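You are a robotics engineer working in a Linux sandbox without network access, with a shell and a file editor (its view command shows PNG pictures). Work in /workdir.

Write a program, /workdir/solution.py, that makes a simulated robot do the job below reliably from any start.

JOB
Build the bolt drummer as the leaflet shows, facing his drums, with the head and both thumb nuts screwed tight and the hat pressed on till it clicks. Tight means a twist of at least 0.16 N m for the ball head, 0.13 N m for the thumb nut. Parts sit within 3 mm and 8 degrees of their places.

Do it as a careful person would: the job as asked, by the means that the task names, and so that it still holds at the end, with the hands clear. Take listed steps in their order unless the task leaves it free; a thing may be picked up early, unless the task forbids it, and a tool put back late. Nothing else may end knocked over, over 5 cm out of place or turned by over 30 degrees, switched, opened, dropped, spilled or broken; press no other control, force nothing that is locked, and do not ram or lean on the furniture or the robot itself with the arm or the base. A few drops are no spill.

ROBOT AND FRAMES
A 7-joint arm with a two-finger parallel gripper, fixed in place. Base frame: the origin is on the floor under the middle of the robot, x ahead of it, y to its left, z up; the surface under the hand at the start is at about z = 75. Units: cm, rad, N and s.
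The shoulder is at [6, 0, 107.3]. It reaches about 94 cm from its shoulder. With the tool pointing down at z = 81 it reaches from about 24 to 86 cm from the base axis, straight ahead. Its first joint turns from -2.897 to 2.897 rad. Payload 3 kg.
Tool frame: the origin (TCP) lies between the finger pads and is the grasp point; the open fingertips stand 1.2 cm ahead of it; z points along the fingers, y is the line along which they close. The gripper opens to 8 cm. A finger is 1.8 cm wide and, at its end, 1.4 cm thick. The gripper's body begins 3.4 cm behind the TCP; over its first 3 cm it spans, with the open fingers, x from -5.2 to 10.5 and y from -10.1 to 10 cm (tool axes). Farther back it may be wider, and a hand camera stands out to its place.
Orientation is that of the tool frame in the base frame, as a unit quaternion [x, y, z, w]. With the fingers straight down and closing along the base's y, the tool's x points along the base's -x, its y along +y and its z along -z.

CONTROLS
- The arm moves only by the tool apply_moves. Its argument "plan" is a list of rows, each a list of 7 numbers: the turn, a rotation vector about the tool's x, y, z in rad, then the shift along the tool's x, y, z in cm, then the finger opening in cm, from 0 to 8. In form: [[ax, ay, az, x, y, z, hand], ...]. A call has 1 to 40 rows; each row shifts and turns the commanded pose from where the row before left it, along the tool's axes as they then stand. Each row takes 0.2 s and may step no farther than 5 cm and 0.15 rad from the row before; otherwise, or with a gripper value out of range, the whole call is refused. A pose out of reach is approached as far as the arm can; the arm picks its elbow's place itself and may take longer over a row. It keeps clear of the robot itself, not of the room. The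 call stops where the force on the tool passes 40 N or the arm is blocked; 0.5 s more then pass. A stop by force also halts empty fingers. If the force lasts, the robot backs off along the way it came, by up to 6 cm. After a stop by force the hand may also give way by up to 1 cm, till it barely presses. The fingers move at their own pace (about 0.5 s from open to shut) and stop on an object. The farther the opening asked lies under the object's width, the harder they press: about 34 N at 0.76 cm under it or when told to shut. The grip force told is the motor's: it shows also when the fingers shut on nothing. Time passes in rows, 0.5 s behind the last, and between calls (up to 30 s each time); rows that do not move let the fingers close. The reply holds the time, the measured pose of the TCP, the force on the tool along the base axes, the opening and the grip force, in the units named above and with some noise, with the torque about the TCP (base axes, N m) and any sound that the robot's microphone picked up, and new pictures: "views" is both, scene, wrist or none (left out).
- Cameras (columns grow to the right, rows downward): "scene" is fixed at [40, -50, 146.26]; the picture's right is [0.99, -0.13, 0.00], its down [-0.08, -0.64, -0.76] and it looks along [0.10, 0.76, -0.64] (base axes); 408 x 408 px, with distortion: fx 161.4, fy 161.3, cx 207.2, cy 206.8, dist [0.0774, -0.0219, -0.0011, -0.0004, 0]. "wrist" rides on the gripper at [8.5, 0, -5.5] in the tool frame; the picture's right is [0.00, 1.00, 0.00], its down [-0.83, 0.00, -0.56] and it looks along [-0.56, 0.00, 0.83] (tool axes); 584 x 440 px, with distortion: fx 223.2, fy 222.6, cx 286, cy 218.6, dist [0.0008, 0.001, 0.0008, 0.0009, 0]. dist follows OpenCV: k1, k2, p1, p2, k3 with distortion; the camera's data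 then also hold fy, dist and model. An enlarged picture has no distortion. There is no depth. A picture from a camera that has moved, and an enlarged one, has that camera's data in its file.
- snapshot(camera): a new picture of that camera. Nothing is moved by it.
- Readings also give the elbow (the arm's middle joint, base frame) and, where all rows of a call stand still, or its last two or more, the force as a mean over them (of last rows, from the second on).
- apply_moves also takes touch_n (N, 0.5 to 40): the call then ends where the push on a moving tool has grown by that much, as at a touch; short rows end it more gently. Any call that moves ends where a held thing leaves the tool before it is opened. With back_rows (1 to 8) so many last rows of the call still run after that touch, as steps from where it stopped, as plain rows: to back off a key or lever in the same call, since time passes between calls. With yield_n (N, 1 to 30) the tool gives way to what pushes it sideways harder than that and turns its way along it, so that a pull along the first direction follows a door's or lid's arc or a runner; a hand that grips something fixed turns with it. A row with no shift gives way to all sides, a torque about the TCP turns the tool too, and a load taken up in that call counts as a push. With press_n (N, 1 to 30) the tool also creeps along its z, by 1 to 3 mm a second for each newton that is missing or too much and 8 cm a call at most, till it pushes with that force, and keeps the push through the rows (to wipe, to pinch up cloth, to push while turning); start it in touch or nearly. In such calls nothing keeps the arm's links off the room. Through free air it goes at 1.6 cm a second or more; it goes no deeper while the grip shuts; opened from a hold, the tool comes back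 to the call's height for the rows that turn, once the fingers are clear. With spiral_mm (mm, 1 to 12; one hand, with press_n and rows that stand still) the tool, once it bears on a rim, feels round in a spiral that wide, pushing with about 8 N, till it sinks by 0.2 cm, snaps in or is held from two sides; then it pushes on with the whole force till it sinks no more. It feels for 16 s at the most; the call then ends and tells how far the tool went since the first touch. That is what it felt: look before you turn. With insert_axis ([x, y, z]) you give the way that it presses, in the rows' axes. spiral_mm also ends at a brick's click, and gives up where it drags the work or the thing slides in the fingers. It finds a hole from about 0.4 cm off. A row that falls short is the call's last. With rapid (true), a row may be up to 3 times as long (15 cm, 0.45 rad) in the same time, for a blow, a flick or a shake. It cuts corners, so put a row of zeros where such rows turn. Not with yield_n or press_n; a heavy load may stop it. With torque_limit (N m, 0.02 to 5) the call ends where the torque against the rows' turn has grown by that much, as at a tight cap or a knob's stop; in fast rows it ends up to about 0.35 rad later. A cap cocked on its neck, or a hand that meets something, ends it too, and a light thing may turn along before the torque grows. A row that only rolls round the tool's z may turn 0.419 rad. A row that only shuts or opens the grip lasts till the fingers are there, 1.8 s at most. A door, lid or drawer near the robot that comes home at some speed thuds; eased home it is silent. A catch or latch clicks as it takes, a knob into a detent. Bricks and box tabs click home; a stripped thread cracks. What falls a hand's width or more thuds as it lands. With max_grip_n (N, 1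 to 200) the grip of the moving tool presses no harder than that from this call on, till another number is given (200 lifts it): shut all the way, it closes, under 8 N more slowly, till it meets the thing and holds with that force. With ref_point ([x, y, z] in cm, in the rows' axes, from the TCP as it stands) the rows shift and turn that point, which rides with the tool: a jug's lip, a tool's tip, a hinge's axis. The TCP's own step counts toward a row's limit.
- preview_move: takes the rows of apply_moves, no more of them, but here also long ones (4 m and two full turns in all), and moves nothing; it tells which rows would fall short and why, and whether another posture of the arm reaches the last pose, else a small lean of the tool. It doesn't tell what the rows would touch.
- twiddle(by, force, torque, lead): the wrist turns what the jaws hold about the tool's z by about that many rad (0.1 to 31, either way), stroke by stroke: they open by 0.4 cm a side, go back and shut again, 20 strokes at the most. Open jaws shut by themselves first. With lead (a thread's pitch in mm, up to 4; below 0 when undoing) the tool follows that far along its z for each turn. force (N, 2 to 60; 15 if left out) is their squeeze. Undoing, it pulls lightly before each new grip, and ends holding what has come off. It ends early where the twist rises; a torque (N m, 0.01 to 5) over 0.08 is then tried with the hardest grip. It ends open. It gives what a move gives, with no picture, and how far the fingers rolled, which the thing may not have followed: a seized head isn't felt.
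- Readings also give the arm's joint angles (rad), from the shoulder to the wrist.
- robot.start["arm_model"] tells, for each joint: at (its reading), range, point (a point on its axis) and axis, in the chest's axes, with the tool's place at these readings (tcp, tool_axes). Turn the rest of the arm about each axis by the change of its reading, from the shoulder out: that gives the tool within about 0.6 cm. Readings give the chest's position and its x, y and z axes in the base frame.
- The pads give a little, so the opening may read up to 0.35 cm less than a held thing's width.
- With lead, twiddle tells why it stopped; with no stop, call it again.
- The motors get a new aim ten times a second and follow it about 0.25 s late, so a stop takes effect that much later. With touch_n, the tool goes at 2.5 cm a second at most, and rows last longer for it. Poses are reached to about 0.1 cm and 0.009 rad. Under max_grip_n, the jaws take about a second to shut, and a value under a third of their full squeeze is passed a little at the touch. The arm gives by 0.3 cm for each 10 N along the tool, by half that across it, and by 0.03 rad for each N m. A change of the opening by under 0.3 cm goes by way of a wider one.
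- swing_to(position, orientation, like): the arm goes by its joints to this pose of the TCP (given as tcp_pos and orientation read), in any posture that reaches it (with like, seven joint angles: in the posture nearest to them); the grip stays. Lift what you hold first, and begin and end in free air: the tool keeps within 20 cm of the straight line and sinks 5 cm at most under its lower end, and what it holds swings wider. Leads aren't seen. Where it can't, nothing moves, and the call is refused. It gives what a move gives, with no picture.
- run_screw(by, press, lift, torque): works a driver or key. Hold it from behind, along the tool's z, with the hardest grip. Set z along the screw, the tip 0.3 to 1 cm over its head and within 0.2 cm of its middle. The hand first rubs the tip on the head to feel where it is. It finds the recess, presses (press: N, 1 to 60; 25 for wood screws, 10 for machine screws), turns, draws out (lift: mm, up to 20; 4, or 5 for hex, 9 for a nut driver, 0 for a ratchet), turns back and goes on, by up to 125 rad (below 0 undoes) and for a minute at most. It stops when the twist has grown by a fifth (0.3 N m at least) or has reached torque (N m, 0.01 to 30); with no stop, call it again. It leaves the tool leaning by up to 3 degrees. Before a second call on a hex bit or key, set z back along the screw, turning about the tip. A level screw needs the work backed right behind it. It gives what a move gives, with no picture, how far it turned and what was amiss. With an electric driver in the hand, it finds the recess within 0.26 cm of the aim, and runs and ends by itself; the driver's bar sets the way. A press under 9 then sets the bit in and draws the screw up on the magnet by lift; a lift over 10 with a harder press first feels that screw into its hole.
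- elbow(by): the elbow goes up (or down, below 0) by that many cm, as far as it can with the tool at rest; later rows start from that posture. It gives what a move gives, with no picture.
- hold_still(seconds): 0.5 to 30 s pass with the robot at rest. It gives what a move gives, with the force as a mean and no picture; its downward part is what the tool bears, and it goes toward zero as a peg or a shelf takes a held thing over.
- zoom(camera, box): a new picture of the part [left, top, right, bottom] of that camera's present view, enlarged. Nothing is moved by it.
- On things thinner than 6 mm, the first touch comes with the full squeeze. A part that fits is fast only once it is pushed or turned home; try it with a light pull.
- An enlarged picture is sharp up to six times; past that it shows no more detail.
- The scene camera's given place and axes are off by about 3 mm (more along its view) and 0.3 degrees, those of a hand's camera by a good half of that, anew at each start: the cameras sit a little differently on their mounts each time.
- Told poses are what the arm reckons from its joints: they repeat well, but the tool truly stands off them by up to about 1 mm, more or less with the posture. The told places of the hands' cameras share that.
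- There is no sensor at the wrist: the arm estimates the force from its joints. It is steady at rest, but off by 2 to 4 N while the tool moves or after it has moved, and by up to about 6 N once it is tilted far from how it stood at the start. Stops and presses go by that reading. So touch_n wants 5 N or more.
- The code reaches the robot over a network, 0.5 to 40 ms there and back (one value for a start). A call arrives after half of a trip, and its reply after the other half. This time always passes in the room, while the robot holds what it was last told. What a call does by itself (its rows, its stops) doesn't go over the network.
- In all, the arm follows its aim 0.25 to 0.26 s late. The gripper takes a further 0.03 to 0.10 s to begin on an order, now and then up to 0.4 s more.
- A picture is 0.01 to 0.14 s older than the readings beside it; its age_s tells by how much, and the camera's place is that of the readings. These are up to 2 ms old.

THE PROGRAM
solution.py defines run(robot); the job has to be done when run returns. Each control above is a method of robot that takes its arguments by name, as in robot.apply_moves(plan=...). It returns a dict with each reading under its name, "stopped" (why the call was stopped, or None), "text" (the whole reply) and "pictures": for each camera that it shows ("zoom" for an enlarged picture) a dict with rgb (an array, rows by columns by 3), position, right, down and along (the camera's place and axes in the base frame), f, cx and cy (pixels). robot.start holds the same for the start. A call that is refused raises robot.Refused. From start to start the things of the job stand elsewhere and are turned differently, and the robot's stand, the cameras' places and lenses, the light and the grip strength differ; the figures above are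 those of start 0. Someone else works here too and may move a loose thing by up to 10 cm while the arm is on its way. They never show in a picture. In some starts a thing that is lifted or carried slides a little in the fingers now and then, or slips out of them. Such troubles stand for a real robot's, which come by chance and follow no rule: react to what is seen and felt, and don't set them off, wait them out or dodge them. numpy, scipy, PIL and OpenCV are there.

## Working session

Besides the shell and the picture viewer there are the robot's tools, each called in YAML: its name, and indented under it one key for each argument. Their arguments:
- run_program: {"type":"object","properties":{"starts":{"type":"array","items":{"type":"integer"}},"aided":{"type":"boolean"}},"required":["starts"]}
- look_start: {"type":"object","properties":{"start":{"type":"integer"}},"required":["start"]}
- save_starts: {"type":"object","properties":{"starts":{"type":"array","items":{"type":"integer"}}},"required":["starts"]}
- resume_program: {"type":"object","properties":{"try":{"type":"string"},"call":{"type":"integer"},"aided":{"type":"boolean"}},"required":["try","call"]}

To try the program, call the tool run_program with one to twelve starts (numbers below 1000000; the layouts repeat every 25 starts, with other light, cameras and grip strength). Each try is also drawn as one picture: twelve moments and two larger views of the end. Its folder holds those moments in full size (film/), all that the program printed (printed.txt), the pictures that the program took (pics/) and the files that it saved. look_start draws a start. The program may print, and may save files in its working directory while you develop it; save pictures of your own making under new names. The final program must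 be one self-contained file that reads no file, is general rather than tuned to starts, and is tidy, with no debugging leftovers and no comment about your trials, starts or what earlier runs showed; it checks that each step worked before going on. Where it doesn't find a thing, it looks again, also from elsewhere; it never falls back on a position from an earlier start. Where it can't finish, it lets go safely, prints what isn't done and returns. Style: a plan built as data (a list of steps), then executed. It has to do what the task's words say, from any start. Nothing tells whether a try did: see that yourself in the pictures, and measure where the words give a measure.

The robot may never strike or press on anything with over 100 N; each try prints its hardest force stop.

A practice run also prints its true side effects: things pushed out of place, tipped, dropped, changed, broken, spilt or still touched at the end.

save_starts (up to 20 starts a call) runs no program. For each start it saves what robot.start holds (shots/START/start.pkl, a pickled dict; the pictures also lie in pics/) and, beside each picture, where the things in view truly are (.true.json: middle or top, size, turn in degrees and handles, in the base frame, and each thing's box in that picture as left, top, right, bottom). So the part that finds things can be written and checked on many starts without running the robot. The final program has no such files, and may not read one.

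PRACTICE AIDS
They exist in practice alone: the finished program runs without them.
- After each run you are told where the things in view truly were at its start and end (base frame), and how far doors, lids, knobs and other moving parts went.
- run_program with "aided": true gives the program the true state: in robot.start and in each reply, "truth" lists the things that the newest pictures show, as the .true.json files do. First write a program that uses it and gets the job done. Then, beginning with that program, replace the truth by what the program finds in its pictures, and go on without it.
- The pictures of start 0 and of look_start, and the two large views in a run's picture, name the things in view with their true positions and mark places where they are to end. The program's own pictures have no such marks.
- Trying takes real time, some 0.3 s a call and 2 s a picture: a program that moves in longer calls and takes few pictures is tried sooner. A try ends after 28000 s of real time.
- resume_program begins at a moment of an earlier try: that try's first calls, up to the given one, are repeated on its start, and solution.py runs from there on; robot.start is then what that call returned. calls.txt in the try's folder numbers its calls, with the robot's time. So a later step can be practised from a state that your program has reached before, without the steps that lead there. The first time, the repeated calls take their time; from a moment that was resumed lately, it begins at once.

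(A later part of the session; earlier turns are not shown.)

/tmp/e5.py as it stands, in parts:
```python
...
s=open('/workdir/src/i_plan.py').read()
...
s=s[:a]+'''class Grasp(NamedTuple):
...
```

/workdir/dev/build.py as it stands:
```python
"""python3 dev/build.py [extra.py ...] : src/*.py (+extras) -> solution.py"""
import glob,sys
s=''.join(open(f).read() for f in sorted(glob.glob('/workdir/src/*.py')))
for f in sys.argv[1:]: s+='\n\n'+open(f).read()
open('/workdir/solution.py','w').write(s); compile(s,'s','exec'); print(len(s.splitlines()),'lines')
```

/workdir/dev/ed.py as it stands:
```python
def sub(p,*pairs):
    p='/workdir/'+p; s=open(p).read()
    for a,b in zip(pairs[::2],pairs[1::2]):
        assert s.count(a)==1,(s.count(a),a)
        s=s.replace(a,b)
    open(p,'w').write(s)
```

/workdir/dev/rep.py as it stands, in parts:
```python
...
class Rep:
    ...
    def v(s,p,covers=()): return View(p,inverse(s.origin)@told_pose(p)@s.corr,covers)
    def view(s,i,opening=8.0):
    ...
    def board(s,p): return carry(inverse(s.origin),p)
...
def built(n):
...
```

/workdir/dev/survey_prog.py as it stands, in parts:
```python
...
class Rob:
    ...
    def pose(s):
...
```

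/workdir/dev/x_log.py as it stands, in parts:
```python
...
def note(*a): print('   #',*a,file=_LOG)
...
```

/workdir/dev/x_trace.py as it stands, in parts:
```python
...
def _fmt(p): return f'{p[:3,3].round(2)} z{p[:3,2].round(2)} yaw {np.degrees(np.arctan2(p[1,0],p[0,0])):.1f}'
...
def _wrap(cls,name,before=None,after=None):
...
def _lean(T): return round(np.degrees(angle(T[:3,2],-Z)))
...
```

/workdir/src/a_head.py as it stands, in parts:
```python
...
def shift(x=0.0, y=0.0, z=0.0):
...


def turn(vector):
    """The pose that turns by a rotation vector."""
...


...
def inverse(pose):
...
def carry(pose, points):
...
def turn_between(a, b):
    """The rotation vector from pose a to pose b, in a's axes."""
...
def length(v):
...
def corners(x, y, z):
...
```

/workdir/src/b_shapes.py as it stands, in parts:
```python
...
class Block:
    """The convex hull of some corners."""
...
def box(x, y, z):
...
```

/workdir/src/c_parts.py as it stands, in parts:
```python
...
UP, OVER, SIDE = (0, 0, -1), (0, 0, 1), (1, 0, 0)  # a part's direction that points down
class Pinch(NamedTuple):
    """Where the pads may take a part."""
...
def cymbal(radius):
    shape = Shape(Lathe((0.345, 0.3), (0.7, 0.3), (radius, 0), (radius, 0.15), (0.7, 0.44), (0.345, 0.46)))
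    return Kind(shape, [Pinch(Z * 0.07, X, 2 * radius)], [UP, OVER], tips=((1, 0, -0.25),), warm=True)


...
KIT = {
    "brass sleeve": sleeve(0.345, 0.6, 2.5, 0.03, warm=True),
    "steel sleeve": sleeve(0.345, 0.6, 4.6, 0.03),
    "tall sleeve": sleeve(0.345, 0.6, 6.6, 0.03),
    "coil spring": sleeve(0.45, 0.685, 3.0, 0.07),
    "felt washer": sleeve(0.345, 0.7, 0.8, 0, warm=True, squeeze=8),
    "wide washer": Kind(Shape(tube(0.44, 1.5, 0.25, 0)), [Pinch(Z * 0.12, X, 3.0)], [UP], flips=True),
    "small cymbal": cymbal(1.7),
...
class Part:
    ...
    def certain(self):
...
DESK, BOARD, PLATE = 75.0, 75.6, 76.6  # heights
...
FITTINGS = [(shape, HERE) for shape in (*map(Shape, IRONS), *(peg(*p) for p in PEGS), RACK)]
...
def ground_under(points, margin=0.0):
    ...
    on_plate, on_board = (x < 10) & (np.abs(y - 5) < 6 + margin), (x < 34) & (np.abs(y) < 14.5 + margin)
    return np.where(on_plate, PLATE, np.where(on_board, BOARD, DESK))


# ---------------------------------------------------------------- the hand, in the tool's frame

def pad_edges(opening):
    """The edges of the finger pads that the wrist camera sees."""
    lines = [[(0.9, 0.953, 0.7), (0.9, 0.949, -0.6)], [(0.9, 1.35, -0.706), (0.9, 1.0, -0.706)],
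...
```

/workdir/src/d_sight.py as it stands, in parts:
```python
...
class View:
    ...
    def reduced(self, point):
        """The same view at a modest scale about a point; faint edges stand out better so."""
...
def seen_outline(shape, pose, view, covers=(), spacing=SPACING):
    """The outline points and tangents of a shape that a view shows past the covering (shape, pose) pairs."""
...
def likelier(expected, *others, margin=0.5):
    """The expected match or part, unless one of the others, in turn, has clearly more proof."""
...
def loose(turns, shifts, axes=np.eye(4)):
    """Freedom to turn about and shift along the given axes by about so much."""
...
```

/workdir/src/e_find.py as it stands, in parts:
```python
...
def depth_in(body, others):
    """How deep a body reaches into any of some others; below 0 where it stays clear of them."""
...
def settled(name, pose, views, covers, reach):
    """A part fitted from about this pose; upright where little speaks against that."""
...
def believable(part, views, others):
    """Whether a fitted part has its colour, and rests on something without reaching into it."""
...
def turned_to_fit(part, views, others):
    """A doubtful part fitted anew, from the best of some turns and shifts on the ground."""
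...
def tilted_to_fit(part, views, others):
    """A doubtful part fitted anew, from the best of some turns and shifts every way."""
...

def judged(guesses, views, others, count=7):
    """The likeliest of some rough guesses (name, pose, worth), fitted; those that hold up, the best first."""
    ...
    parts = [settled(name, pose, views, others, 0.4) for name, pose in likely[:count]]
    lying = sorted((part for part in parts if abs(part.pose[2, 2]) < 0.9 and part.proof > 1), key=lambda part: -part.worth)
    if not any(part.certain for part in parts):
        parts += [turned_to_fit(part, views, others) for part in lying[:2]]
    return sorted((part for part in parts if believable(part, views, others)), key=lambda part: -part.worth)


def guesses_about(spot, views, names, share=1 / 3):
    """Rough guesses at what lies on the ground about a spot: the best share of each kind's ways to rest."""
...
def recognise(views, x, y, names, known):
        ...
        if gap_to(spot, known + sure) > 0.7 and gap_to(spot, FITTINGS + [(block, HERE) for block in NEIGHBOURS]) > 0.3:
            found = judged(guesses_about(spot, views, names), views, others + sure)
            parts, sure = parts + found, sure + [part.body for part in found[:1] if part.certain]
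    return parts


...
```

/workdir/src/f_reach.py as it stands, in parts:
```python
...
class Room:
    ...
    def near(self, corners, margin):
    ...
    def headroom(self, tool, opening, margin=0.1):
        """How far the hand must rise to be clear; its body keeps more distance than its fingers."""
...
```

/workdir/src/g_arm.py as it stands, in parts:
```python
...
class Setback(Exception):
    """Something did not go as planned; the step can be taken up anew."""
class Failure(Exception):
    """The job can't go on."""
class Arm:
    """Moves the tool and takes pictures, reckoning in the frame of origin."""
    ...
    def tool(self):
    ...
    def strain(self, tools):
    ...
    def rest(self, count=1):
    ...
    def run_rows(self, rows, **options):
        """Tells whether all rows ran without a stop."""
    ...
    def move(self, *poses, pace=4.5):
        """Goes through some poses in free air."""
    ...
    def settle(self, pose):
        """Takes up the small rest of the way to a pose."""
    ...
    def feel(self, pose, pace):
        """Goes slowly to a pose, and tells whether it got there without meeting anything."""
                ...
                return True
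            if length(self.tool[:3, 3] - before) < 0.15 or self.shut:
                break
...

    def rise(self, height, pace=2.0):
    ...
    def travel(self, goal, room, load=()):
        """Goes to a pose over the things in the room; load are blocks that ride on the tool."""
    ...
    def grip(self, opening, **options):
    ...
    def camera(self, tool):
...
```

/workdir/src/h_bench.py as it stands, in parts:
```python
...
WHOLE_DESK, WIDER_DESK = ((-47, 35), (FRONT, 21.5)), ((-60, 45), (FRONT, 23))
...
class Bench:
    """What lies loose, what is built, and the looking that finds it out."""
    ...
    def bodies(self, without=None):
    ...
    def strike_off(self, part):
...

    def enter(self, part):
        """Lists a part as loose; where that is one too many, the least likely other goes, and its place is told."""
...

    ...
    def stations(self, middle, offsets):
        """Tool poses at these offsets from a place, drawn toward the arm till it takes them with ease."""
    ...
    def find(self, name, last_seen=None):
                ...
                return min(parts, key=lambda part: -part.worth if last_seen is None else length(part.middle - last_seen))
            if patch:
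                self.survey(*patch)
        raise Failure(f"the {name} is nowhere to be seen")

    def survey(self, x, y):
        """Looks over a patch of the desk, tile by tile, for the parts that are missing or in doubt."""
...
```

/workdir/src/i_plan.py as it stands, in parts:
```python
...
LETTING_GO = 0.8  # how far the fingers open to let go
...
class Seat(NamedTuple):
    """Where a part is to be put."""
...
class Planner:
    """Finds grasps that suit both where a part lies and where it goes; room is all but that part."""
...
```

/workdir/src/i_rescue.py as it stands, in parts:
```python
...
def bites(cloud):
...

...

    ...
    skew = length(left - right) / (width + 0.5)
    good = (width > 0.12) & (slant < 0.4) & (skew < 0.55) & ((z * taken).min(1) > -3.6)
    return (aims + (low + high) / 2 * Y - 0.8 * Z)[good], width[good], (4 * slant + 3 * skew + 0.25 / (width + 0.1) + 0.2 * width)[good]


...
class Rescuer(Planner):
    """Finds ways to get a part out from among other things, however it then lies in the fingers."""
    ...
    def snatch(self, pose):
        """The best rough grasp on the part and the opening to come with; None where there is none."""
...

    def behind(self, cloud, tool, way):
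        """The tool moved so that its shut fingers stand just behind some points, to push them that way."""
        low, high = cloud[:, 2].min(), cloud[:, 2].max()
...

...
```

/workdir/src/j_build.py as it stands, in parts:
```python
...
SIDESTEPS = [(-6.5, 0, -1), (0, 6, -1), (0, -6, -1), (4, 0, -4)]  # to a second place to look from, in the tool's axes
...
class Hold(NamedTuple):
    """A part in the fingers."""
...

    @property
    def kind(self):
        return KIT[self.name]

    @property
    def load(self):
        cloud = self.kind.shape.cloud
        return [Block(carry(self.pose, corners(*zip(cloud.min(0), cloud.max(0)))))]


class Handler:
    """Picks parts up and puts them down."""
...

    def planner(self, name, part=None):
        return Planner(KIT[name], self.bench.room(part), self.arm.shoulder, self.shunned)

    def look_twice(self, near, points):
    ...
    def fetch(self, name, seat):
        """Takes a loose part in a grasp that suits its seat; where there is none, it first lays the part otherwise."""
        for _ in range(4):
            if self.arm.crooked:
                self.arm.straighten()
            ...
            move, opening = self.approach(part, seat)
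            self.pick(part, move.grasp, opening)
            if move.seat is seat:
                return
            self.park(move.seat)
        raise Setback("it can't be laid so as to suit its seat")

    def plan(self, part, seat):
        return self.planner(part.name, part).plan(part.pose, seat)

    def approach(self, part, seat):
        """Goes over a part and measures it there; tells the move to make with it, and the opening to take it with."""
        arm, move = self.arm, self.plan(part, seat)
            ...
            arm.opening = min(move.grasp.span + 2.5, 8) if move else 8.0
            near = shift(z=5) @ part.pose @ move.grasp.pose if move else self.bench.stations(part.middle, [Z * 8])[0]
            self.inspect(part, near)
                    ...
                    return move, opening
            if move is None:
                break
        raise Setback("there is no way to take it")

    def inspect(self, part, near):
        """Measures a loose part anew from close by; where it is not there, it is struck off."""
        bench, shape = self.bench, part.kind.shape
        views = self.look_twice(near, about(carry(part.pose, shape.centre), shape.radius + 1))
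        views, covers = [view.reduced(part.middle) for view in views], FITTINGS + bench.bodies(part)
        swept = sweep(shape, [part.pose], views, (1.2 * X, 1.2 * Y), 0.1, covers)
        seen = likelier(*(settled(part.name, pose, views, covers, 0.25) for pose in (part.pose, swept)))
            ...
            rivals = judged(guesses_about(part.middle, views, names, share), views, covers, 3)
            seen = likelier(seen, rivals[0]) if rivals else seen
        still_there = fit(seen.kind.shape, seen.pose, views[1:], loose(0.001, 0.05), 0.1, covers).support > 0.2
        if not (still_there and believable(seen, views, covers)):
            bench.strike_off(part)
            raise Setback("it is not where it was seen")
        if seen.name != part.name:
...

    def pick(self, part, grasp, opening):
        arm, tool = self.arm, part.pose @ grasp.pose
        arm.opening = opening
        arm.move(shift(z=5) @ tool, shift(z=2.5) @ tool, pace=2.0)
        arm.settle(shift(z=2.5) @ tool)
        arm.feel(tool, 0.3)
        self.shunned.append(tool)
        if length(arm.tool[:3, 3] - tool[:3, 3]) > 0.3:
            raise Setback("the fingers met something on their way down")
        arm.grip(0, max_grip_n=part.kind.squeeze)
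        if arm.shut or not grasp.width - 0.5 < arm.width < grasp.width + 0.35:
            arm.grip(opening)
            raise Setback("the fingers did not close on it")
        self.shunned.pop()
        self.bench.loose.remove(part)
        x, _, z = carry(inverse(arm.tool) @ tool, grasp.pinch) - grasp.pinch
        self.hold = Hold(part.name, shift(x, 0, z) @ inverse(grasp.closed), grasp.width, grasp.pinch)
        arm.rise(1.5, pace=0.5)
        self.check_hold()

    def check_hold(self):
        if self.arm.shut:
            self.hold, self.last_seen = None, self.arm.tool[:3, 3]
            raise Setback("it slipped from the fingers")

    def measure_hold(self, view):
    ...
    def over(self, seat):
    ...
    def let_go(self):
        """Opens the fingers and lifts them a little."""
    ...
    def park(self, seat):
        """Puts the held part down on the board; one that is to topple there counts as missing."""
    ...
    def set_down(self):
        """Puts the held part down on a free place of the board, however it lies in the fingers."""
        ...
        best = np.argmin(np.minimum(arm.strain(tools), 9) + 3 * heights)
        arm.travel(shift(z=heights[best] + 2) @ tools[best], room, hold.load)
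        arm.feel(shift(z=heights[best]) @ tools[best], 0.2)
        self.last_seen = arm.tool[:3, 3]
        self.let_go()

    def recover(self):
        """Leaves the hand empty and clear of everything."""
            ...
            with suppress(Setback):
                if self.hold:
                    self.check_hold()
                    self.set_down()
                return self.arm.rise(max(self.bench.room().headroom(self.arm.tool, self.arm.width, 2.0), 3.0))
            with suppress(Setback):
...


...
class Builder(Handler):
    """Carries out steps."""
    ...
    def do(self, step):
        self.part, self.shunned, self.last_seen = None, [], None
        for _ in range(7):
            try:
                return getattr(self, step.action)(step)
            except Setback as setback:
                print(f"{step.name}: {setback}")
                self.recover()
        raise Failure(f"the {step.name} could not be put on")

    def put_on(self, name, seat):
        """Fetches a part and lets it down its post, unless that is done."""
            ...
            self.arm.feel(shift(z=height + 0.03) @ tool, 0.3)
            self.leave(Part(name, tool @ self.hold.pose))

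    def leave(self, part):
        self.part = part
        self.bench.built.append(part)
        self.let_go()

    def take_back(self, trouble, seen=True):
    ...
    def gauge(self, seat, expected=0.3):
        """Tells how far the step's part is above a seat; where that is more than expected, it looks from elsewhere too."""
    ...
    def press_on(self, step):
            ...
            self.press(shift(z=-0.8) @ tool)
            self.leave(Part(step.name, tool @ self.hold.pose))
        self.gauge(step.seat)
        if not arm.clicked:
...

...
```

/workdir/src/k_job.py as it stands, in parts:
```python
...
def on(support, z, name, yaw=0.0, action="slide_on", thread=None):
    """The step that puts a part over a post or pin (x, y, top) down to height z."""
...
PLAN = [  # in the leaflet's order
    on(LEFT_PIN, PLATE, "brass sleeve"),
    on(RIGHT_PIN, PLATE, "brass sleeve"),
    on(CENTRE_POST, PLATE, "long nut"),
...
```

```bash
cd /workdir && cp src/i_rescue.py dev/old/i_rescue_with_shove.py && cd dev && python3 - <<'E'
from ed import sub
import re
p='/workdir/src/i_rescue.py'; s=open(p).read(); s=s[:s.index("\n    def behind(")]; open(p,'w').write(s)
sub('src/i_rescue.py',"good = (width > 0.12)","good = (width > 0.2)")
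sub('src/g_arm.py','''    @property
    def fingers(self):''','''    @property
    def emptied(self):
        """Whether the fingers have lost what they held."""
        return self.shut or "left the tool" in (self.reading.get("stopped") or "")

    @property
    def fingers(self):''',
"< 0.15 or self.shut:","< 0.15 or self.emptied:")
sub('src/c_parts.py',
'''[UP, OVER], tips=((1, 0, -0.25),), warm=True)''','''[UP, OVER], falls=((1, 0, -1), (1, 0, 1)),
                tips=((1, 0, -0.25),), warm=True)''',
'''[Pinch(Z * 0.12, X, 3.0)], [UP], flips=True),''','''[Pinch(Z * 0.12, X, 3.0)], [UP], falls=((1, 0, -1),), flips=True),''')
sub('src/e_find.py',
'''def judged(guesses, views, others, count=7):''','''def judged(guesses, views, others, count=7, may_lean=False):''',
'''    lying = sorted((part for part in parts if abs(part.pose[2, 2]) < 0.9 and part.proof > 1), key=lambda part: -part.worth)
    if not any(part.certain for part in parts):
        parts += [turned_to_fit(part, views, others) for part in lying[:2]]
''','''    if not any(part.certain for part in parts):
        doubtful = [part for part in parts if (may_lean or abs(part.pose[2, 2]) < 0.9) and part.proof > 1]
        parts += [(tilted_to_fit if may_lean else turned_to_fit)(part, views, others)
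                  for part in sorted(doubtful, key=lambda part: -part.worth)[:2]]
''',
'''            found = judged(guesses_about(spot, views, names), views, others + sure)
''','''            may_lean = len(names) <= 4 and ground_under(spot, 3) == PLATE
            found = judged(guesses_about(spot, views, names), views, others + sure, may_lean=may_lean)
''')
sub('src/h_bench.py',
'''            if patch:
                self.survey(*patch)''','''            if patch is WIDER_DESK:
                self.mistaken = []
            if patch:
                self.survey(*patch)''')
sub('src/j_build.py',
'''    @property
    def load(self):
        cloud = self.kind.shape.cloud
        return [Block(carry(self.pose, corners(*zip(cloud.min(0), cloud.max(0)))))]
''','''    @property
    def load(self):
        cloud = self.kind.shape.cloud
        return [Block(carry(self.pose, corners(*zip(cloud.min(0), cloud.max(0)))))]

    @property
    def reach(self):
        """How far it may hang from the tool, should it swing."""
        return length(carry(self.pose, self.kind.shape.cloud)).max()
''',
'''    def planner(self, name, part=None):
        return Planner(KIT[name], self.bench.room(part), self.arm.shoulder, self.shunned)
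''','''    def planner(self, name, part=None):
        return Rescuer(KIT[name], self.bench.room(part), self.arm.shoulder, self.shunned)
''',
'''        for _ in range(4):
            if self.arm.crooked:''','''        for _ in range(5):
            if self.arm.crooked:''',
'''            self.pick(part, move.grasp, opening)
            if move.seat is seat:
                return
            self.park(move.seat)
''','''            if move is None:
                self.rescue(part)
                continue
            self.pick(part, move.grasp, opening)
            self.arm.rise(1.5, pace=0.5)
            self.check_hold()
            if move.seat is seat:
                return
            self.park(move.seat)
''',
'''        return self.planner(part.name, part).plan(part.pose, seat)
''','''        """The next move to make with a part; None where there is none, or it can't be lifted straight up."""
        others = FITTINGS + self.bench.bodies(part)
        if max(depth_in((part.kind.shape, shift(z=z) @ part.pose), others) for z in np.arange(0.4, 8, 0.4)) < 0.3:
            return self.planner(part.name, part).plan(part.pose, seat)

    def vantage(self, part):
        """A tool pose over a part from which the camera sees much of it."""
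        arm, bench, room = self.arm, self.bench, self.bench.room()
        tools = bench.stations(part.middle, [Z * 7])[0] @ [turn(Z * roll) for roll in np.arange(0, 6.1, 0.5)]
        tools = [shift(z=room.headroom(tool, 8, 1.2)) @ tool for tool in tools]
        seen = [len(seen_outline(*part.body, arm.camera(tool), FITTINGS + bench.bodies(part))[0]) for tool in tools]
        return tools[np.argmax(seen / (1 + arm.strain(tools)))]
''',
'''        """Goes over a part and measures it there; tells the move to make with it, and the opening to take it with."""''',
'''        """Goes over a part and measures it there; tells the move to make with it, if any, and the opening to come with."""''',
'''if move else self.bench.stations(part.middle, [Z * 8])[0]''','''if move else self.vantage(part)''',
'''        raise Setback("there is no way to take it")

    def inspect''','''        return None, None

    def inspect''',
'''            seen = likelier(seen, rivals[0]) if rivals else seen
''','''            seen = likelier(seen, rivals[0]) if rivals else seen
        if seen.support < 0.3 or seen.support < 0.55 and depth_in(seen.body, self.bench.bodies(part)) > -0.5:
            tilted = tilted_to_fit(seen, views, covers)
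            seen = likelier(seen, tilted) if believable(tilted, views, covers) else seen
''',
'''        arm, tool = self.arm, part.pose @ grasp.pose
        arm.opening = opening
        arm.move(shift(z=5) @ tool, shift(z=2.5) @ tool, pace=2.0)
        arm.settle(shift(z=2.5) @ tool)
        arm.feel(tool, 0.3)
        self.shunned.append(tool)
        if length(arm.tool[:3, 3] - tool[:3, 3]) > 0.3:
            raise Setback("the fingers met something on their way down")
        arm.grip(0, max_grip_n=part.kind.squeeze)
        if arm.shut or not grasp.width - 0.5 < arm.width < grasp.width + 0.35:
            arm.grip(opening)
            raise Setback("the fingers did not close on it")
        self.shunned.pop()
        self.bench.loose.remove(part)
        x, _, z = carry(inverse(arm.tool) @ tool, grasp.pinch) - grasp.pinch
        self.hold = Hold(part.name, shift(x, 0, z) @ inverse(grasp.closed), grasp.width, grasp.pinch)
        arm.rise(1.5, pace=0.5)
        self.check_hold()

    def check_hold(self):
        if self.arm.shut:
            self.hold, self.last_seen = None, self.arm.tool[:3, 3]
            raise Setback("it slipped from the fingers")
''','''        arm, tool, leeway = self.arm, part.pose @ grasp.pose, 2 if grasp.path else 1
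        entry, arm.opening = tool @ shift(z=-grasp.back), opening
        arm.move(shift(z=5) @ entry, shift(z=2.5) @ entry, pace=2.0)
        arm.settle(shift(z=2.5) @ entry)
        self.shunned.append(tool)
        with self.way_back(entry):
            if arm.feel(entry, 0.3) and grasp.back:
                arm.feel(tool, 0.2)
            if length(arm.tool[:3, 3] - tool[:3, 3]) > 0.3 * leeway:
                raise Setback("the fingers met something on their way down")
            arm.grip(0, max_grip_n=part.kind.squeeze)
            if arm.shut or not -0.5 < (arm.width - grasp.width) / leeway < 0.35:
                arm.grip(opening)
                if not part.certain:
                    self.bench.strike_off(part)
                raise Setback("the fingers did not close on it")
        if not grasp.path:
            self.shunned.pop()
        self.bench.loose.remove(part)
        x, _, z = carry(inverse(arm.tool) @ tool, grasp.pinch) - grasp.pinch
        self.hold = Hold(part.name, shift(x, 0, z) @ inverse(grasp.closed), grasp.width, grasp.pinch)

    @contextmanager
    def way_back(self, entry):
        """After a setback, draws the fingers back the way they came."""
        try:
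            yield
        except Setback:
            self.arm.feel(shift(z=max(self.arm.tool[2, 3] - entry[2, 3], 0) + 0.2) @ entry, 0.3)
            raise

    def rescue(self, part):
        """Draws a part out from among other things, by any hold that can be had, and lays it on a free place."""
        arm, room = self.arm, self.bench.room(part)
        grasp, opening = self.planner(part.name, part).snatch(part.pose) or (None, None)
        if grasp is None:
            self.bench.strike_off(part)
            raise Setback("there is no way to take it")
        entry, arm.opening = part.pose @ grasp.pose @ shift(z=-grasp.back), opening
        arm.travel(shift(z=5) @ entry, self.bench.room())
        self.pick(part, grasp, opening)
        tools = [shift(*step) @ arm.tool for step in grasp.path]
        tools.append(shift(z=room.rise(tools[-1], self.hold.load, 0.5) + 1) @ tools[-1])
        with self.way_back(entry):
            if not all(arm.feel(tool, 0.2) for tool in tools):
                self.hold = None
                arm.grip(opening)
                raise Setback("it is caught")
        self.check_hold()
        self.set_down()

    def check_hold(self):
        if self.arm.emptied:
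            raise Setback("it slipped from the fingers")
''',
'''        arm.travel(shift(z=heights[best] + 2) @ tools[best], room, hold.load)
        arm.feel(shift(z=heights[best]) @ tools[best], 0.2)
''','''        arm.travel(shift(z=heights[best] + hold.reach) @ tools[best], room, [box(*[(-hold.reach, hold.reach)] * 3)])
        arm.feel(shift(z=heights[best]) @ tools[best], 0.3)
''',
'''                if self.hold:
                    self.check_hold()
                    self.set_down()
''','''                if self.hold and self.arm.emptied:
                    self.hold, self.last_seen = None, self.arm.tool[:3, 3]
                if self.hold:
                    self.set_down()
''',
'''        for _ in range(7):
            try:''','''        for _ in range(12):
            try:''',
'''                print(f"{step.name}: {setback}")
''','''                print(f"{step.name}: {setback}")
                if self.hold and self.arm.emptied and self.over(step.seat):  # it may have fallen onto its post
                    self.count_in(Part(step.name, step.seat.pose))
''',
'''            self.leave(Part(name, tool @ self.hold.pose))

    def leave(self, part):
        self.part = part
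        self.bench.built.append(part)
        self.let_go()
''','''            self.count_in(Part(name, tool @ self.hold.pose))
            self.let_go()

    def count_in(self, part):
        self.part = part
        self.bench.built.append(part)
''',
'''            self.leave(Part(step.name, tool @ self.hold.pose))
''','''            self.count_in(Part(step.name, tool @ self.hold.pose))
            self.let_go()
''')
E
cd .. && sed -n 1,40p src/a_head.py; grep -n "def box" -A6 src/b_shapes.py
```

```text
"""Builds the bolt drummer. Lengths are in cm, angles in rad, poses are 4 x 4 matrices."""
from collections import Counter
from contextlib import suppress
from dataclasses import dataclass
from functools import cache, cached_property
from itertools import cycle, groupby, product
from typing import NamedTuple

import cv2
import numpy as np
from scipy.optimize import linear_sum_assignment
from scipy.sparse import csr_matrix
from scipy.sparse.csgraph import dijkstra
from scipy.spatial import ConvexHull, KDTree
from scipy.spatial.transform import Rotation

X, Y, Z = np.eye(3)
deg = np.radians


# ---------------------------------------------------------------- poses

def shift(x=0.0, y=0.0, z=0.0):
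    pose = np.eye(4)
    pose[:3, 3] = x, y, z
    return pose


def turn(vector):
    """The pose that turns by a rotation vector."""
    pose = np.eye(4)
    pose[:3, :3] = cv2.Rodrigues(np.asarray(vector, float))[0]
    return pose


def frame(x, y, z, origin):
    pose = np.eye(4)
    pose[:3] = np.stack([x, y, z, origin], 1)
    return pose

197:def box(x, y, z):
198-    return Block(corners(x, y, z))
199-
200-
201-def tube(inner, outer, height, bevel):
202-    return Lathe((inner, 0), (outer - bevel, 0), (outer, bevel), (outer, height - bevel),
203-                 (outer - bevel, height), (inner, height))
```

```bash
cd /workdir/dev && python3 - <<'E'
from ed import sub
sub('src/a_head.py',"from contextlib import suppress","from contextlib import contextmanager, suppress")
sub('src/c_parts.py','''BOARD, DESK))

''','''BOARD, DESK))


def by_the_plinth(point):
    return ground_under(point, 3) == PLATE

''')
sub('src/e_find.py','''            may_lean = len(names) <= 4 and ground_under(spot, 3) == PLATE
''','''            may_lean = len(names) <= 4 and by_the_plinth(spot)
''')
sub('src/h_bench.py','''    def enter(self, part):''','''    def doubt(self, part):
        """Strikes a part off, unless it was seen for certain."""
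        if not part.certain:
            self.strike_off(part)

    def enter(self, part):''')
sub('src/j_build.py',
'''        if seen.support < 0.3 or seen.support < 0.55 and depth_in(seen.body, self.bench.bodies(part)) > -0.5:
''','''        if seen.support < (0.6 if by_the_plinth(seen.middle) else 0.3):
''',
'''                if not part.certain:
                    self.bench.strike_off(part)
''','''                self.bench.doubt(part)
''',
'''            self.bench.strike_off(part)
            raise Setback("there is no way to take it")''','''            self.bench.doubt(part)
            raise Setback("there is no way to take it")''',
'''        if max(depth_in((part.kind.shape, shift(z=z) @ part.pose), others) for z in np.arange(0.4, 8, 0.4)) < 0.3:
''','''        here, *above = (depth_in((part.kind.shape, shift(z=z) @ part.pose), others) for z in np.arange(0, 8, 0.4))
        if max(above) < max(here + 0.1, 0.3):
''',
'''raise Setback("it is caught")''','''raise Setback("it does not come free")''',
'''                    self.hold, self.last_seen = None, self.arm.tool[:3, 3]
                if self.hold:
''','''                    self.last_seen, width, self.hold = self.arm.tool[:3, 3], self.hold.width, None
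                    self.arm.grip(width + LETTING_GO)
                if self.hold:
''')
E
cat > x_drop.py <<'E'
_RNG=[None]; _DROP=[False]; _DEAD=set(); _TS=[0]
def _truth(s,label):
    a=s.arm; _CUR[0],c=None,_CUR[0]
    r=a.robot.r.snapshot(camera='scene'); o=a.origin; yaw=np.degrees(np.arctan2(o[1,0],o[0,0])); _N[0]+=1
    r2=a.robot.r.snapshot(camera='wrist'); _N[0]+=1; seen=[]
    for t in (r.get('truth') or [])+(r2.get('truth') or []):
        p=carry(inverse(o),t['centre'])
        if (t['name'].endswith(c) or by_the_plinth(p)) and not any(n==t['name'] and length(p-q)<.2 for n,q,_ in seen): seen.append((t['name'],p,f"{t['name']} {p.round(1)} t{t.get('tilt')} y{(t.get('yaw',0)-yaw+180)%360-180:.0f}"))
    note(label,'|'.join(x for n,_,x in seen if n.endswith(c))); note('   others','|'.join(x for n,_,x in seen if not n.endswith(c))); _CUR[0]=c
_lt=Handler.look_twice
def _look_twice(s,near,points):
    if time.time()-_TS[0]>700: raise Failure('too long')
    if s.hold and _DROP[0] and by_the_plinth(near[:3,3]):
        _DROP[0]=False; rng=_RNG[0]; room=s.bench.room(); u=rng.random(); kind='over' if u<.2 else 'near' if u<.6 else 'any'
        goal=near
        if kind=='near': goal=shift(z=3)@near@shift(*np.array(SIDESTEPS[rng.integers(4)])*rng.uniform(.3,1))
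        if kind=='any': goal=shift(rng.uniform(-10,10)-near[0,3],rng.uniform(-2,10)-near[1,3],1)@near
        if kind!='over': goal=shift(z=max(room.headroom(goal,8,1.2),room.rise(goal,s.hold.load,1.5)))@goal
        s.arm.travel(goal,room,s.hold.load); note('DROP',kind,s.hold.name,(s.arm.tool@s.hold.pose)[:3,3].round(1)); print('DROP',kind,s.hold.name)
        s.arm.grip(8); s.arm.run_rows(s.arm.rest(6)); _truth(s,'FELL')
        s.arm.reading['stopped']='left the tool'; raise Setback('dropped')
    return _lt(s,near,points)
Handler.look_twice=_look_twice
_sv=Bench.survey
def _survey(s,x,y):
    if _TS[0] and time.time()-_TS[0]>700: raise Failure('too long')
    return _sv(s,x,y)
Bench.survey=_survey
_wrap(Rescuer,'snatch',after=lambda s,r,t,pose:note('SNATCH',_fmt(pose),r and f'w {r[0].width:.2f} open {r[1]:.1f} back {r[0].back} lean {_lean(pose@r[0].pose)} path {np.round(r[0].path[-1],1)}',f't {t:.0f}'))
_wrap(Handler,'rescue',after=lambda s,r,t,p:note('RESCUED'))
def _screw(s,step):
    seat,thread=step.seat,step.thread
    s.put_on(step.name,Seat(shift(z=thread.entry)@seat.pose,seat.lead-thread.entry)); s.gauge(seat,thread.entry+.3)
Builder.screw_on=_screw
PLAN[17]=on((0,8.8,88.75),88.65,'hat'); PLAN[17]=PLAN[17]._replace(seat=Seat(shift(0,8.8,88.22),.53),action='press_on')
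def _press(s,step):
    s.put_on(step.name,Seat(shift(z=.3)@step.seat.pose,.53-.3+.25)); s.gauge(step.seat,.7)
Builder.press_on=_press
_do=Builder.do
def _do2(s,step):
    if _RNG[0] is None: _RNG[0]=np.random.default_rng(int(abs(s.arm.origin[0,3])*1e4))
    i=[x is step for x in PLAN].index(True); key=round(step.seat.pose[0,3])
    if time.time()-_T0>2750: raise Failure('time')
    if key in _DEAD: return
    _DROP[0]=i>=2 and _RNG[0].random()<(.3 if step.name not in('leg nut','arm nut') else .5); d=_DROP[0]; _TS[0]=time.time()
    try:
        _do(s,step)
        if d: _truth(s,'AFTER'); print('   done',round(time.time()-_TS[0]))
    except Failure as e:
        note('FAILED',e); print('   FAILED',e); _DEAD.add(key); s.recover(); _truth(s,'AFTER')
Builder.do=_do2
E
cat > tres.py <<'E'
from rep import *
import time
for s,ids,n,name,at in ((50,(412,414),6,'copper drum',[35,33.9,76.9]),(59,(383,386),7,'leg nut',[70.6,4.5,78.2]),(60,(510,513),12,'arm nut',[51.8,32.1,77.6])):
    R=Rep('035',s); vs=[R.view(i) for i in ids]; spot=R.board(at)
    class A:
        shoulder=R.shoulder; opening=8; lens=load(R.d+'/000_wrist.png'); mount=R.mount; correction=R.corr
        strain=Arm.strain; camera=Arm.camera
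    a=A(); b=Bench(a,[x.name for x in PLAN]); b.built=built(n); h=Builder(a,b); h.look_twice=lambda near,points:vs
    t=time.time(); red=[v.reduced(spot) for v in vs]
    c=judged(guesses_about(spot,red,[name]),red,FITTINGS+b.bodies(),may_lean=True); p=c[0]; b.loose=[p]; print(s,name,round(p.support,2),round(p.proof,1),round(time.time()-t,1))
    t=time.time(); m=h.plan(p,PLAN[n].seat); print(' plan',m and m.cost,round(time.time()-t,1))
    t=time.time(); v=h.vantage(p); print(' vantage',v[:3,3].round(1),v[:3,0].round(1),round(time.time()-t,1))
    t=time.time(); h.inspect(p,v); print(' inspect',round(p.support,2),round(p.proof,1),round(time.time()-t,1))
    t=time.time(); g=h.planner(name,p).snatch(p.pose); print(' snatch',g and (round(g[0].width,2),g[1],g[0].back,len(g[0].path)),round(time.time()-t,1))
E
cd .. && export OMP_NUM_THREADS=1 OPENBLAS_NUM_THREADS=1 && python3 dev/build.py && cd dev && time python3 tres.py
```

```text
2404 lines
50 copper drum 0.71 19.5 0.2
 plan 6.564046812430157 3.1
 vantage [ 3.6 -1.7 84. ] [ 0.3 -1.  -0. ] 0.1
 inspect 0.7 19.4 2.4
 snatch (np.float32(1.66), np.float32(3.2644768), 0, 1) 3.2
59 leg nut 0.43 24.8 5.1
 plan None 0.1
 vantage [ 4.7  1.4 84.8] [-0.8 -0.5 -0. ] 0.3
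 inspect 0.43 25.5 6.2
 snatch (np.float32(1.25), np.float32(2.8544936), 0, 8) 8.2
Traceback (most recent call last):
  File "/workdir/dev/tres.py", line 10, in <module>
    c=judged(guesses_about(spot,red,[name]),red,FITTINGS+b.bodies(),may_lean=True); p=c[0]; b.loose=[p]; print(s,name,round(p.support,2),round(p.proof,1),round(time.time()-t,1))
                                                                                      ~^^^
IndexError: list index out of range

real	0m31.100s
user	0m30.514s
sys	0m0.413s
```

```bash
cd /workdir/dev && export OMP_NUM_THREADS=1 OPENBLAS_NUM_THREADS=1 && cat > t10.py <<'E'
from rep import *
import time
s,ids,n,name,at=(60,(510,513),12,'arm nut',[51.8,32.1,77.6])
R=Rep('035',s); vs=[R.view(i) for i in ids]; spot=R.board(at); B=FITTINGS+[p.body for p in built(n)]
red=[v.reduced(spot) for v in vs]; true=pickle.load(open('fallen.pkl','rb'))[60]; print(spot,true[:3,3],-true[2,:3], carry(true,KIT[name].shape.centre))
def d(p):
    c=carry(p.pose,p.kind.shape.cloud); return f'{p.support:.2f} {p.proof:.1f} h{(c[:,2]-ground_under(c)).min():.2f} dep{depth_in(p.body,B):.2f} bel{believable(p,red,B)} rot{np.degrees(length(turn_between(p.pose,true))):.0f} d{length((p.pose-true)[:3,3]):.1f}'
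print('true',d(settled(name,true,red,B,.2)))
for sp in (spot,true[:3,3]):
  for nm,pose,w in sorted(guesses_about(sp,red,[name],1),key=lambda g:-g[2])[:7]:
    p=settled(name,pose,red,B,.4); print(round(w,1),d(p),'->',d(tilted_to_fit(p,red,B)) if p.proof>1 else '')
E
time python3 t10.py
```

```text
[ 6.846  6.946 77.448] [ 5.14   5.304 77.909] [ 0.02   0.072 -0.997] [ 6.793  6.77  77.774]
true 0.46 21.8 h0.11 dep-0.15 belTrue rot0 d0.0
0.0 0.23 0.3 h0.09 dep-0.32 belTrue rot1 d0.4 -> 
0.0 0.14 -2.8 h0.06 dep0.13 belFalse rot130 d0.4 -> 
-0.2 0.23 2.9 h0.03 dep-0.46 belTrue rot13 d0.3 -> 0.46 21.3 h0.11 dep-0.15 belTrue rot0 d0.0
-1.6 0.10 -7.3 h-0.10 dep-0.52 belFalse rot38 d1.2 -> 
-1.7 0.11 -4.3 h-0.24 dep0.21 belFalse rot123 d2.9 -> 
-2.5 0.12 -3.9 h-0.23 dep0.23 belFalse rot122 d2.8 -> 
-3.5 0.08 -9.7 h-0.09 dep-0.21 belFalse rot171 d1.6 -> 
36.8 0.46 22.1 h0.11 dep-0.15 belTrue rot0 d0.0 -> 0.46 21.8 h0.11 dep-0.15 belTrue rot0 d0.0
14.7 0.24 0.9 h0.05 dep-0.50 belTrue rot179 d0.2 -> 
12.3 0.17 0.2 h-0.12 dep-0.63 belFalse rot172 d0.3 -> 
10.3 0.23 1.3 h-0.40 dep-0.51 belFalse rot20 d0.6 -> 0.45 22.3 h0.09 dep-0.13 belTrue rot1 d0.0
8.5 0.16 -2.6 h0.04 dep0.09 belFalse rot131 d0.4 -> 
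7.7 0.14 -3.7 h-0.18 dep-0.36 belFalse rot127 d0.2 -> 
4.4 0.13 -3.2 h-0.08 dep0.54 belFalse rot121 d0.9 -> 
real	0m20.108s
user	0m19.569s
sys	0m0.596s
```

```bash
cd /workdir && python3 - <<'E'
p='dev/x_drop.py'; s=open(p).read()
a=s.index("PLAN[17]=on("); b=s.index("_do=Builder.do")
s=s[:a]+"PLAN[17]=on((0,8.8,88.7),88.17,'hat',action='press_on')\n"+s[b:]
s=s.replace("s.arm.grip(8);","s.arm.grip(s.arm.width+1.5);")
open(p,'w').write(s)
E
python3 dev/build.py && (python3 -m pyflakes solution.py || true); python3 dev/build.py dev/x_log.py dev/x_trace.py dev/x_drop.py && python3 -c "
import os; os.chdir('/tmp'); import sys; sys.path.insert(0,'/workdir'); import solution; print(solution.PLAN[17].seat.lead)"; sed -n '/def approach/,/def measure_hold/p' src/j_build.py
```

```text
2404 lines
2536 lines
0.5300000000000011
    def approach(self, part, seat):
        """Goes over a part and measures it there; tells the move to make with it, if any, and the opening to come with."""
        arm, move = self.arm, self.plan(part, seat)
        for _ in range(3):
            arm.opening = min(move.grasp.span + 2.5, 8) if move else 8.0
            near = shift(z=5) @ part.pose @ move.grasp.pose if move else self.vantage(part)
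            self.inspect(part, near)
            planner = self.planner(part.name, part)
            for again in (False, True):
                move = self.plan(part, seat) if again else move
                opening = move and planner.opening(part, move.grasp)
                if opening and np.abs(shift(z=5) @ part.pose @ move.grasp.pose - near)[:3, :3].max() < 0.3:
                    return move, opening
            if move is None:
                break
        return None, None

    def inspect(self, part, near):
        """Measures a loose part anew from close by; where it is not there, it is struck off."""
        bench, shape = self.bench, part.kind.shape
        views = self.look_twice(near, about(carry(part.pose, shape.centre), shape.radius + 1))
        views, covers = [view.reduced(part.middle) for view in views], FITTINGS + bench.bodies(part)
        swept = sweep(shape, [part.pose], views, (1.2 * X, 1.2 * Y), 0.1, covers)
        seen = likelier(*(settled(part.name, pose, views, covers, 0.25) for pose in (part.pose, swept)))
        if seen.support < 0.4:
            seen = likelier(seen, *searched_about(part.middle, views, part.name, covers))
        for names, share in (([part.name], 1), (sorted(set(bench.unbuilt) - {part.name}), 1 / 3)):
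            rivals = judged(guesses_about(part.middle, views, names, share), views, covers, 3)
            seen = likelier(seen, rivals[0]) if rivals else seen
        if seen.support < (0.6 if by_the_plinth(seen.middle) else 0.3):
            tilted = tilted_to_fit(seen, views, covers)
            seen = likelier(seen, tilted) if believable(tilted, views, covers) else seen
        still_there = fit(seen.kind.shape, seen.pose, views[1:], loose(0.001, 0.05), 0.1, covers).support > 0.2
        if not (still_there and believable(seen, views, covers)):
            bench.strike_off(part)
            raise Setback("it is not where it was seen")
        if seen.name != part.name:
            bench.strike_off(part)
            self.last_seen = bench.enter(seen)
            raise Setback(f"that is a {seen.name}")
        part.pose, part.support, part.proof = seen.pose, seen.support, seen.proof

    def pick(self, part, grasp, opening):
        arm, tool, leeway = self.arm, part.pose @ grasp.pose, 2 if grasp.path else 1
        entry, arm.opening = tool @ shift(z=-grasp.back), opening
        arm.move(shift(z=5) @ entry, shift(z=2.5) @ entry, pace=2.0)
        arm.settle(shift(z=2.5) @ entry)
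        self.shunned.append(tool)
        with self.way_back(entry):
            if arm.feel(entry, 0.3) and grasp.back:
                arm.feel(tool, 0.2)
            if length(arm.tool[:3, 3] - tool[:3, 3]) > 0.3 * leeway:
                raise Setback("the fingers met something on their way down")
            arm.grip(0, max_grip_n=part.kind.squeeze)
            if arm.shut or not -0.5 < (arm.width - grasp.width) / leeway < 0.35:
                arm.grip(opening)
                self.bench.doubt(part)
                raise Setback("the fingers did not close on it")
        if not grasp.path:
            self.shunned.pop()
        self.bench.loose.remove(part)
        x, _, z = carry(inverse(arm.tool) @ tool, grasp.pinch) - grasp.pinch
        self.hold = Hold(part.name, shift(x, 0, z) @ inverse(grasp.closed), grasp.width, grasp.pinch)

    @contextmanager
    def way_back(self, entry):
        """After a setback, draws the fingers back the way they came."""
        try:
            yield
        except Setback:
            self.arm.feel(shift(z=max(self.arm.tool[2, 3] - entry[2, 3], 0) + 0.2) @ entry, 0.3)
            raise

    def rescue(self, part):
        """Draws a part out from among other things, by any hold that can be had, and lays it on a free place."""
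        arm, room = self.arm, self.bench.room(part)
        grasp, opening = self.planner(part.name, part).snatch(part.pose) or (None, None)
        if grasp is None:
            self.bench.doubt(part)
            raise Setback("there is no way to take it")
        entry, arm.opening = part.pose @ grasp.pose @ shift(z=-grasp.back), opening
        arm.travel(shift(z=5) @ entry, self.bench.room())
        self.pick(part, grasp, opening)
        tools = [shift(*step) @ arm.tool for step in grasp.path]
        tools.append(shift(z=room.rise(tools[-1], self.hold.load, 0.5) + 1) @ tools[-1])
        with self.way_back(entry):
            if not all(arm.feel(tool, 0.2) for tool in tools):
                self.hold = None
                arm.grip(opening)
                raise Setback("it does not come free")
        self.check_hold()
        self.set_down()

    def check_hold(self):
        if self.arm.emptied:
            raise Setback("it slipped from the fingers")

    def measure_hold(self, view):
python3.13: No module named pyflakes
```

```bash
cd /workdir/dev && python3 - <<'E'
from ed import sub
sub('src/j_build.py','''        tools = [shift(*step) @ arm.tool for step in grasp.path]
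        tools.append(shift(z=room.rise(tools[-1], self.hold.load, 0.5) + 1) @ tools[-1])
        with self.way_back(entry):
            if not all(arm.feel(tool, 0.2) for tool in tools):
''','''        tools = [shift(*step) @ arm.tool for step in grasp.path]
        clear = shift(z=room.rise(tools[-1], self.hold.load, 0.5) + 1) @ tools[-1]
        with self.way_back(entry):
            if not all(arm.feel(tool, 0.2) for tool in (*tools[1:], clear)):
''')
E
cd .. && python3 dev/build.py dev/x_log.py dev/x_trace.py dev/x_drop.py
```

```text
2536 lines
```

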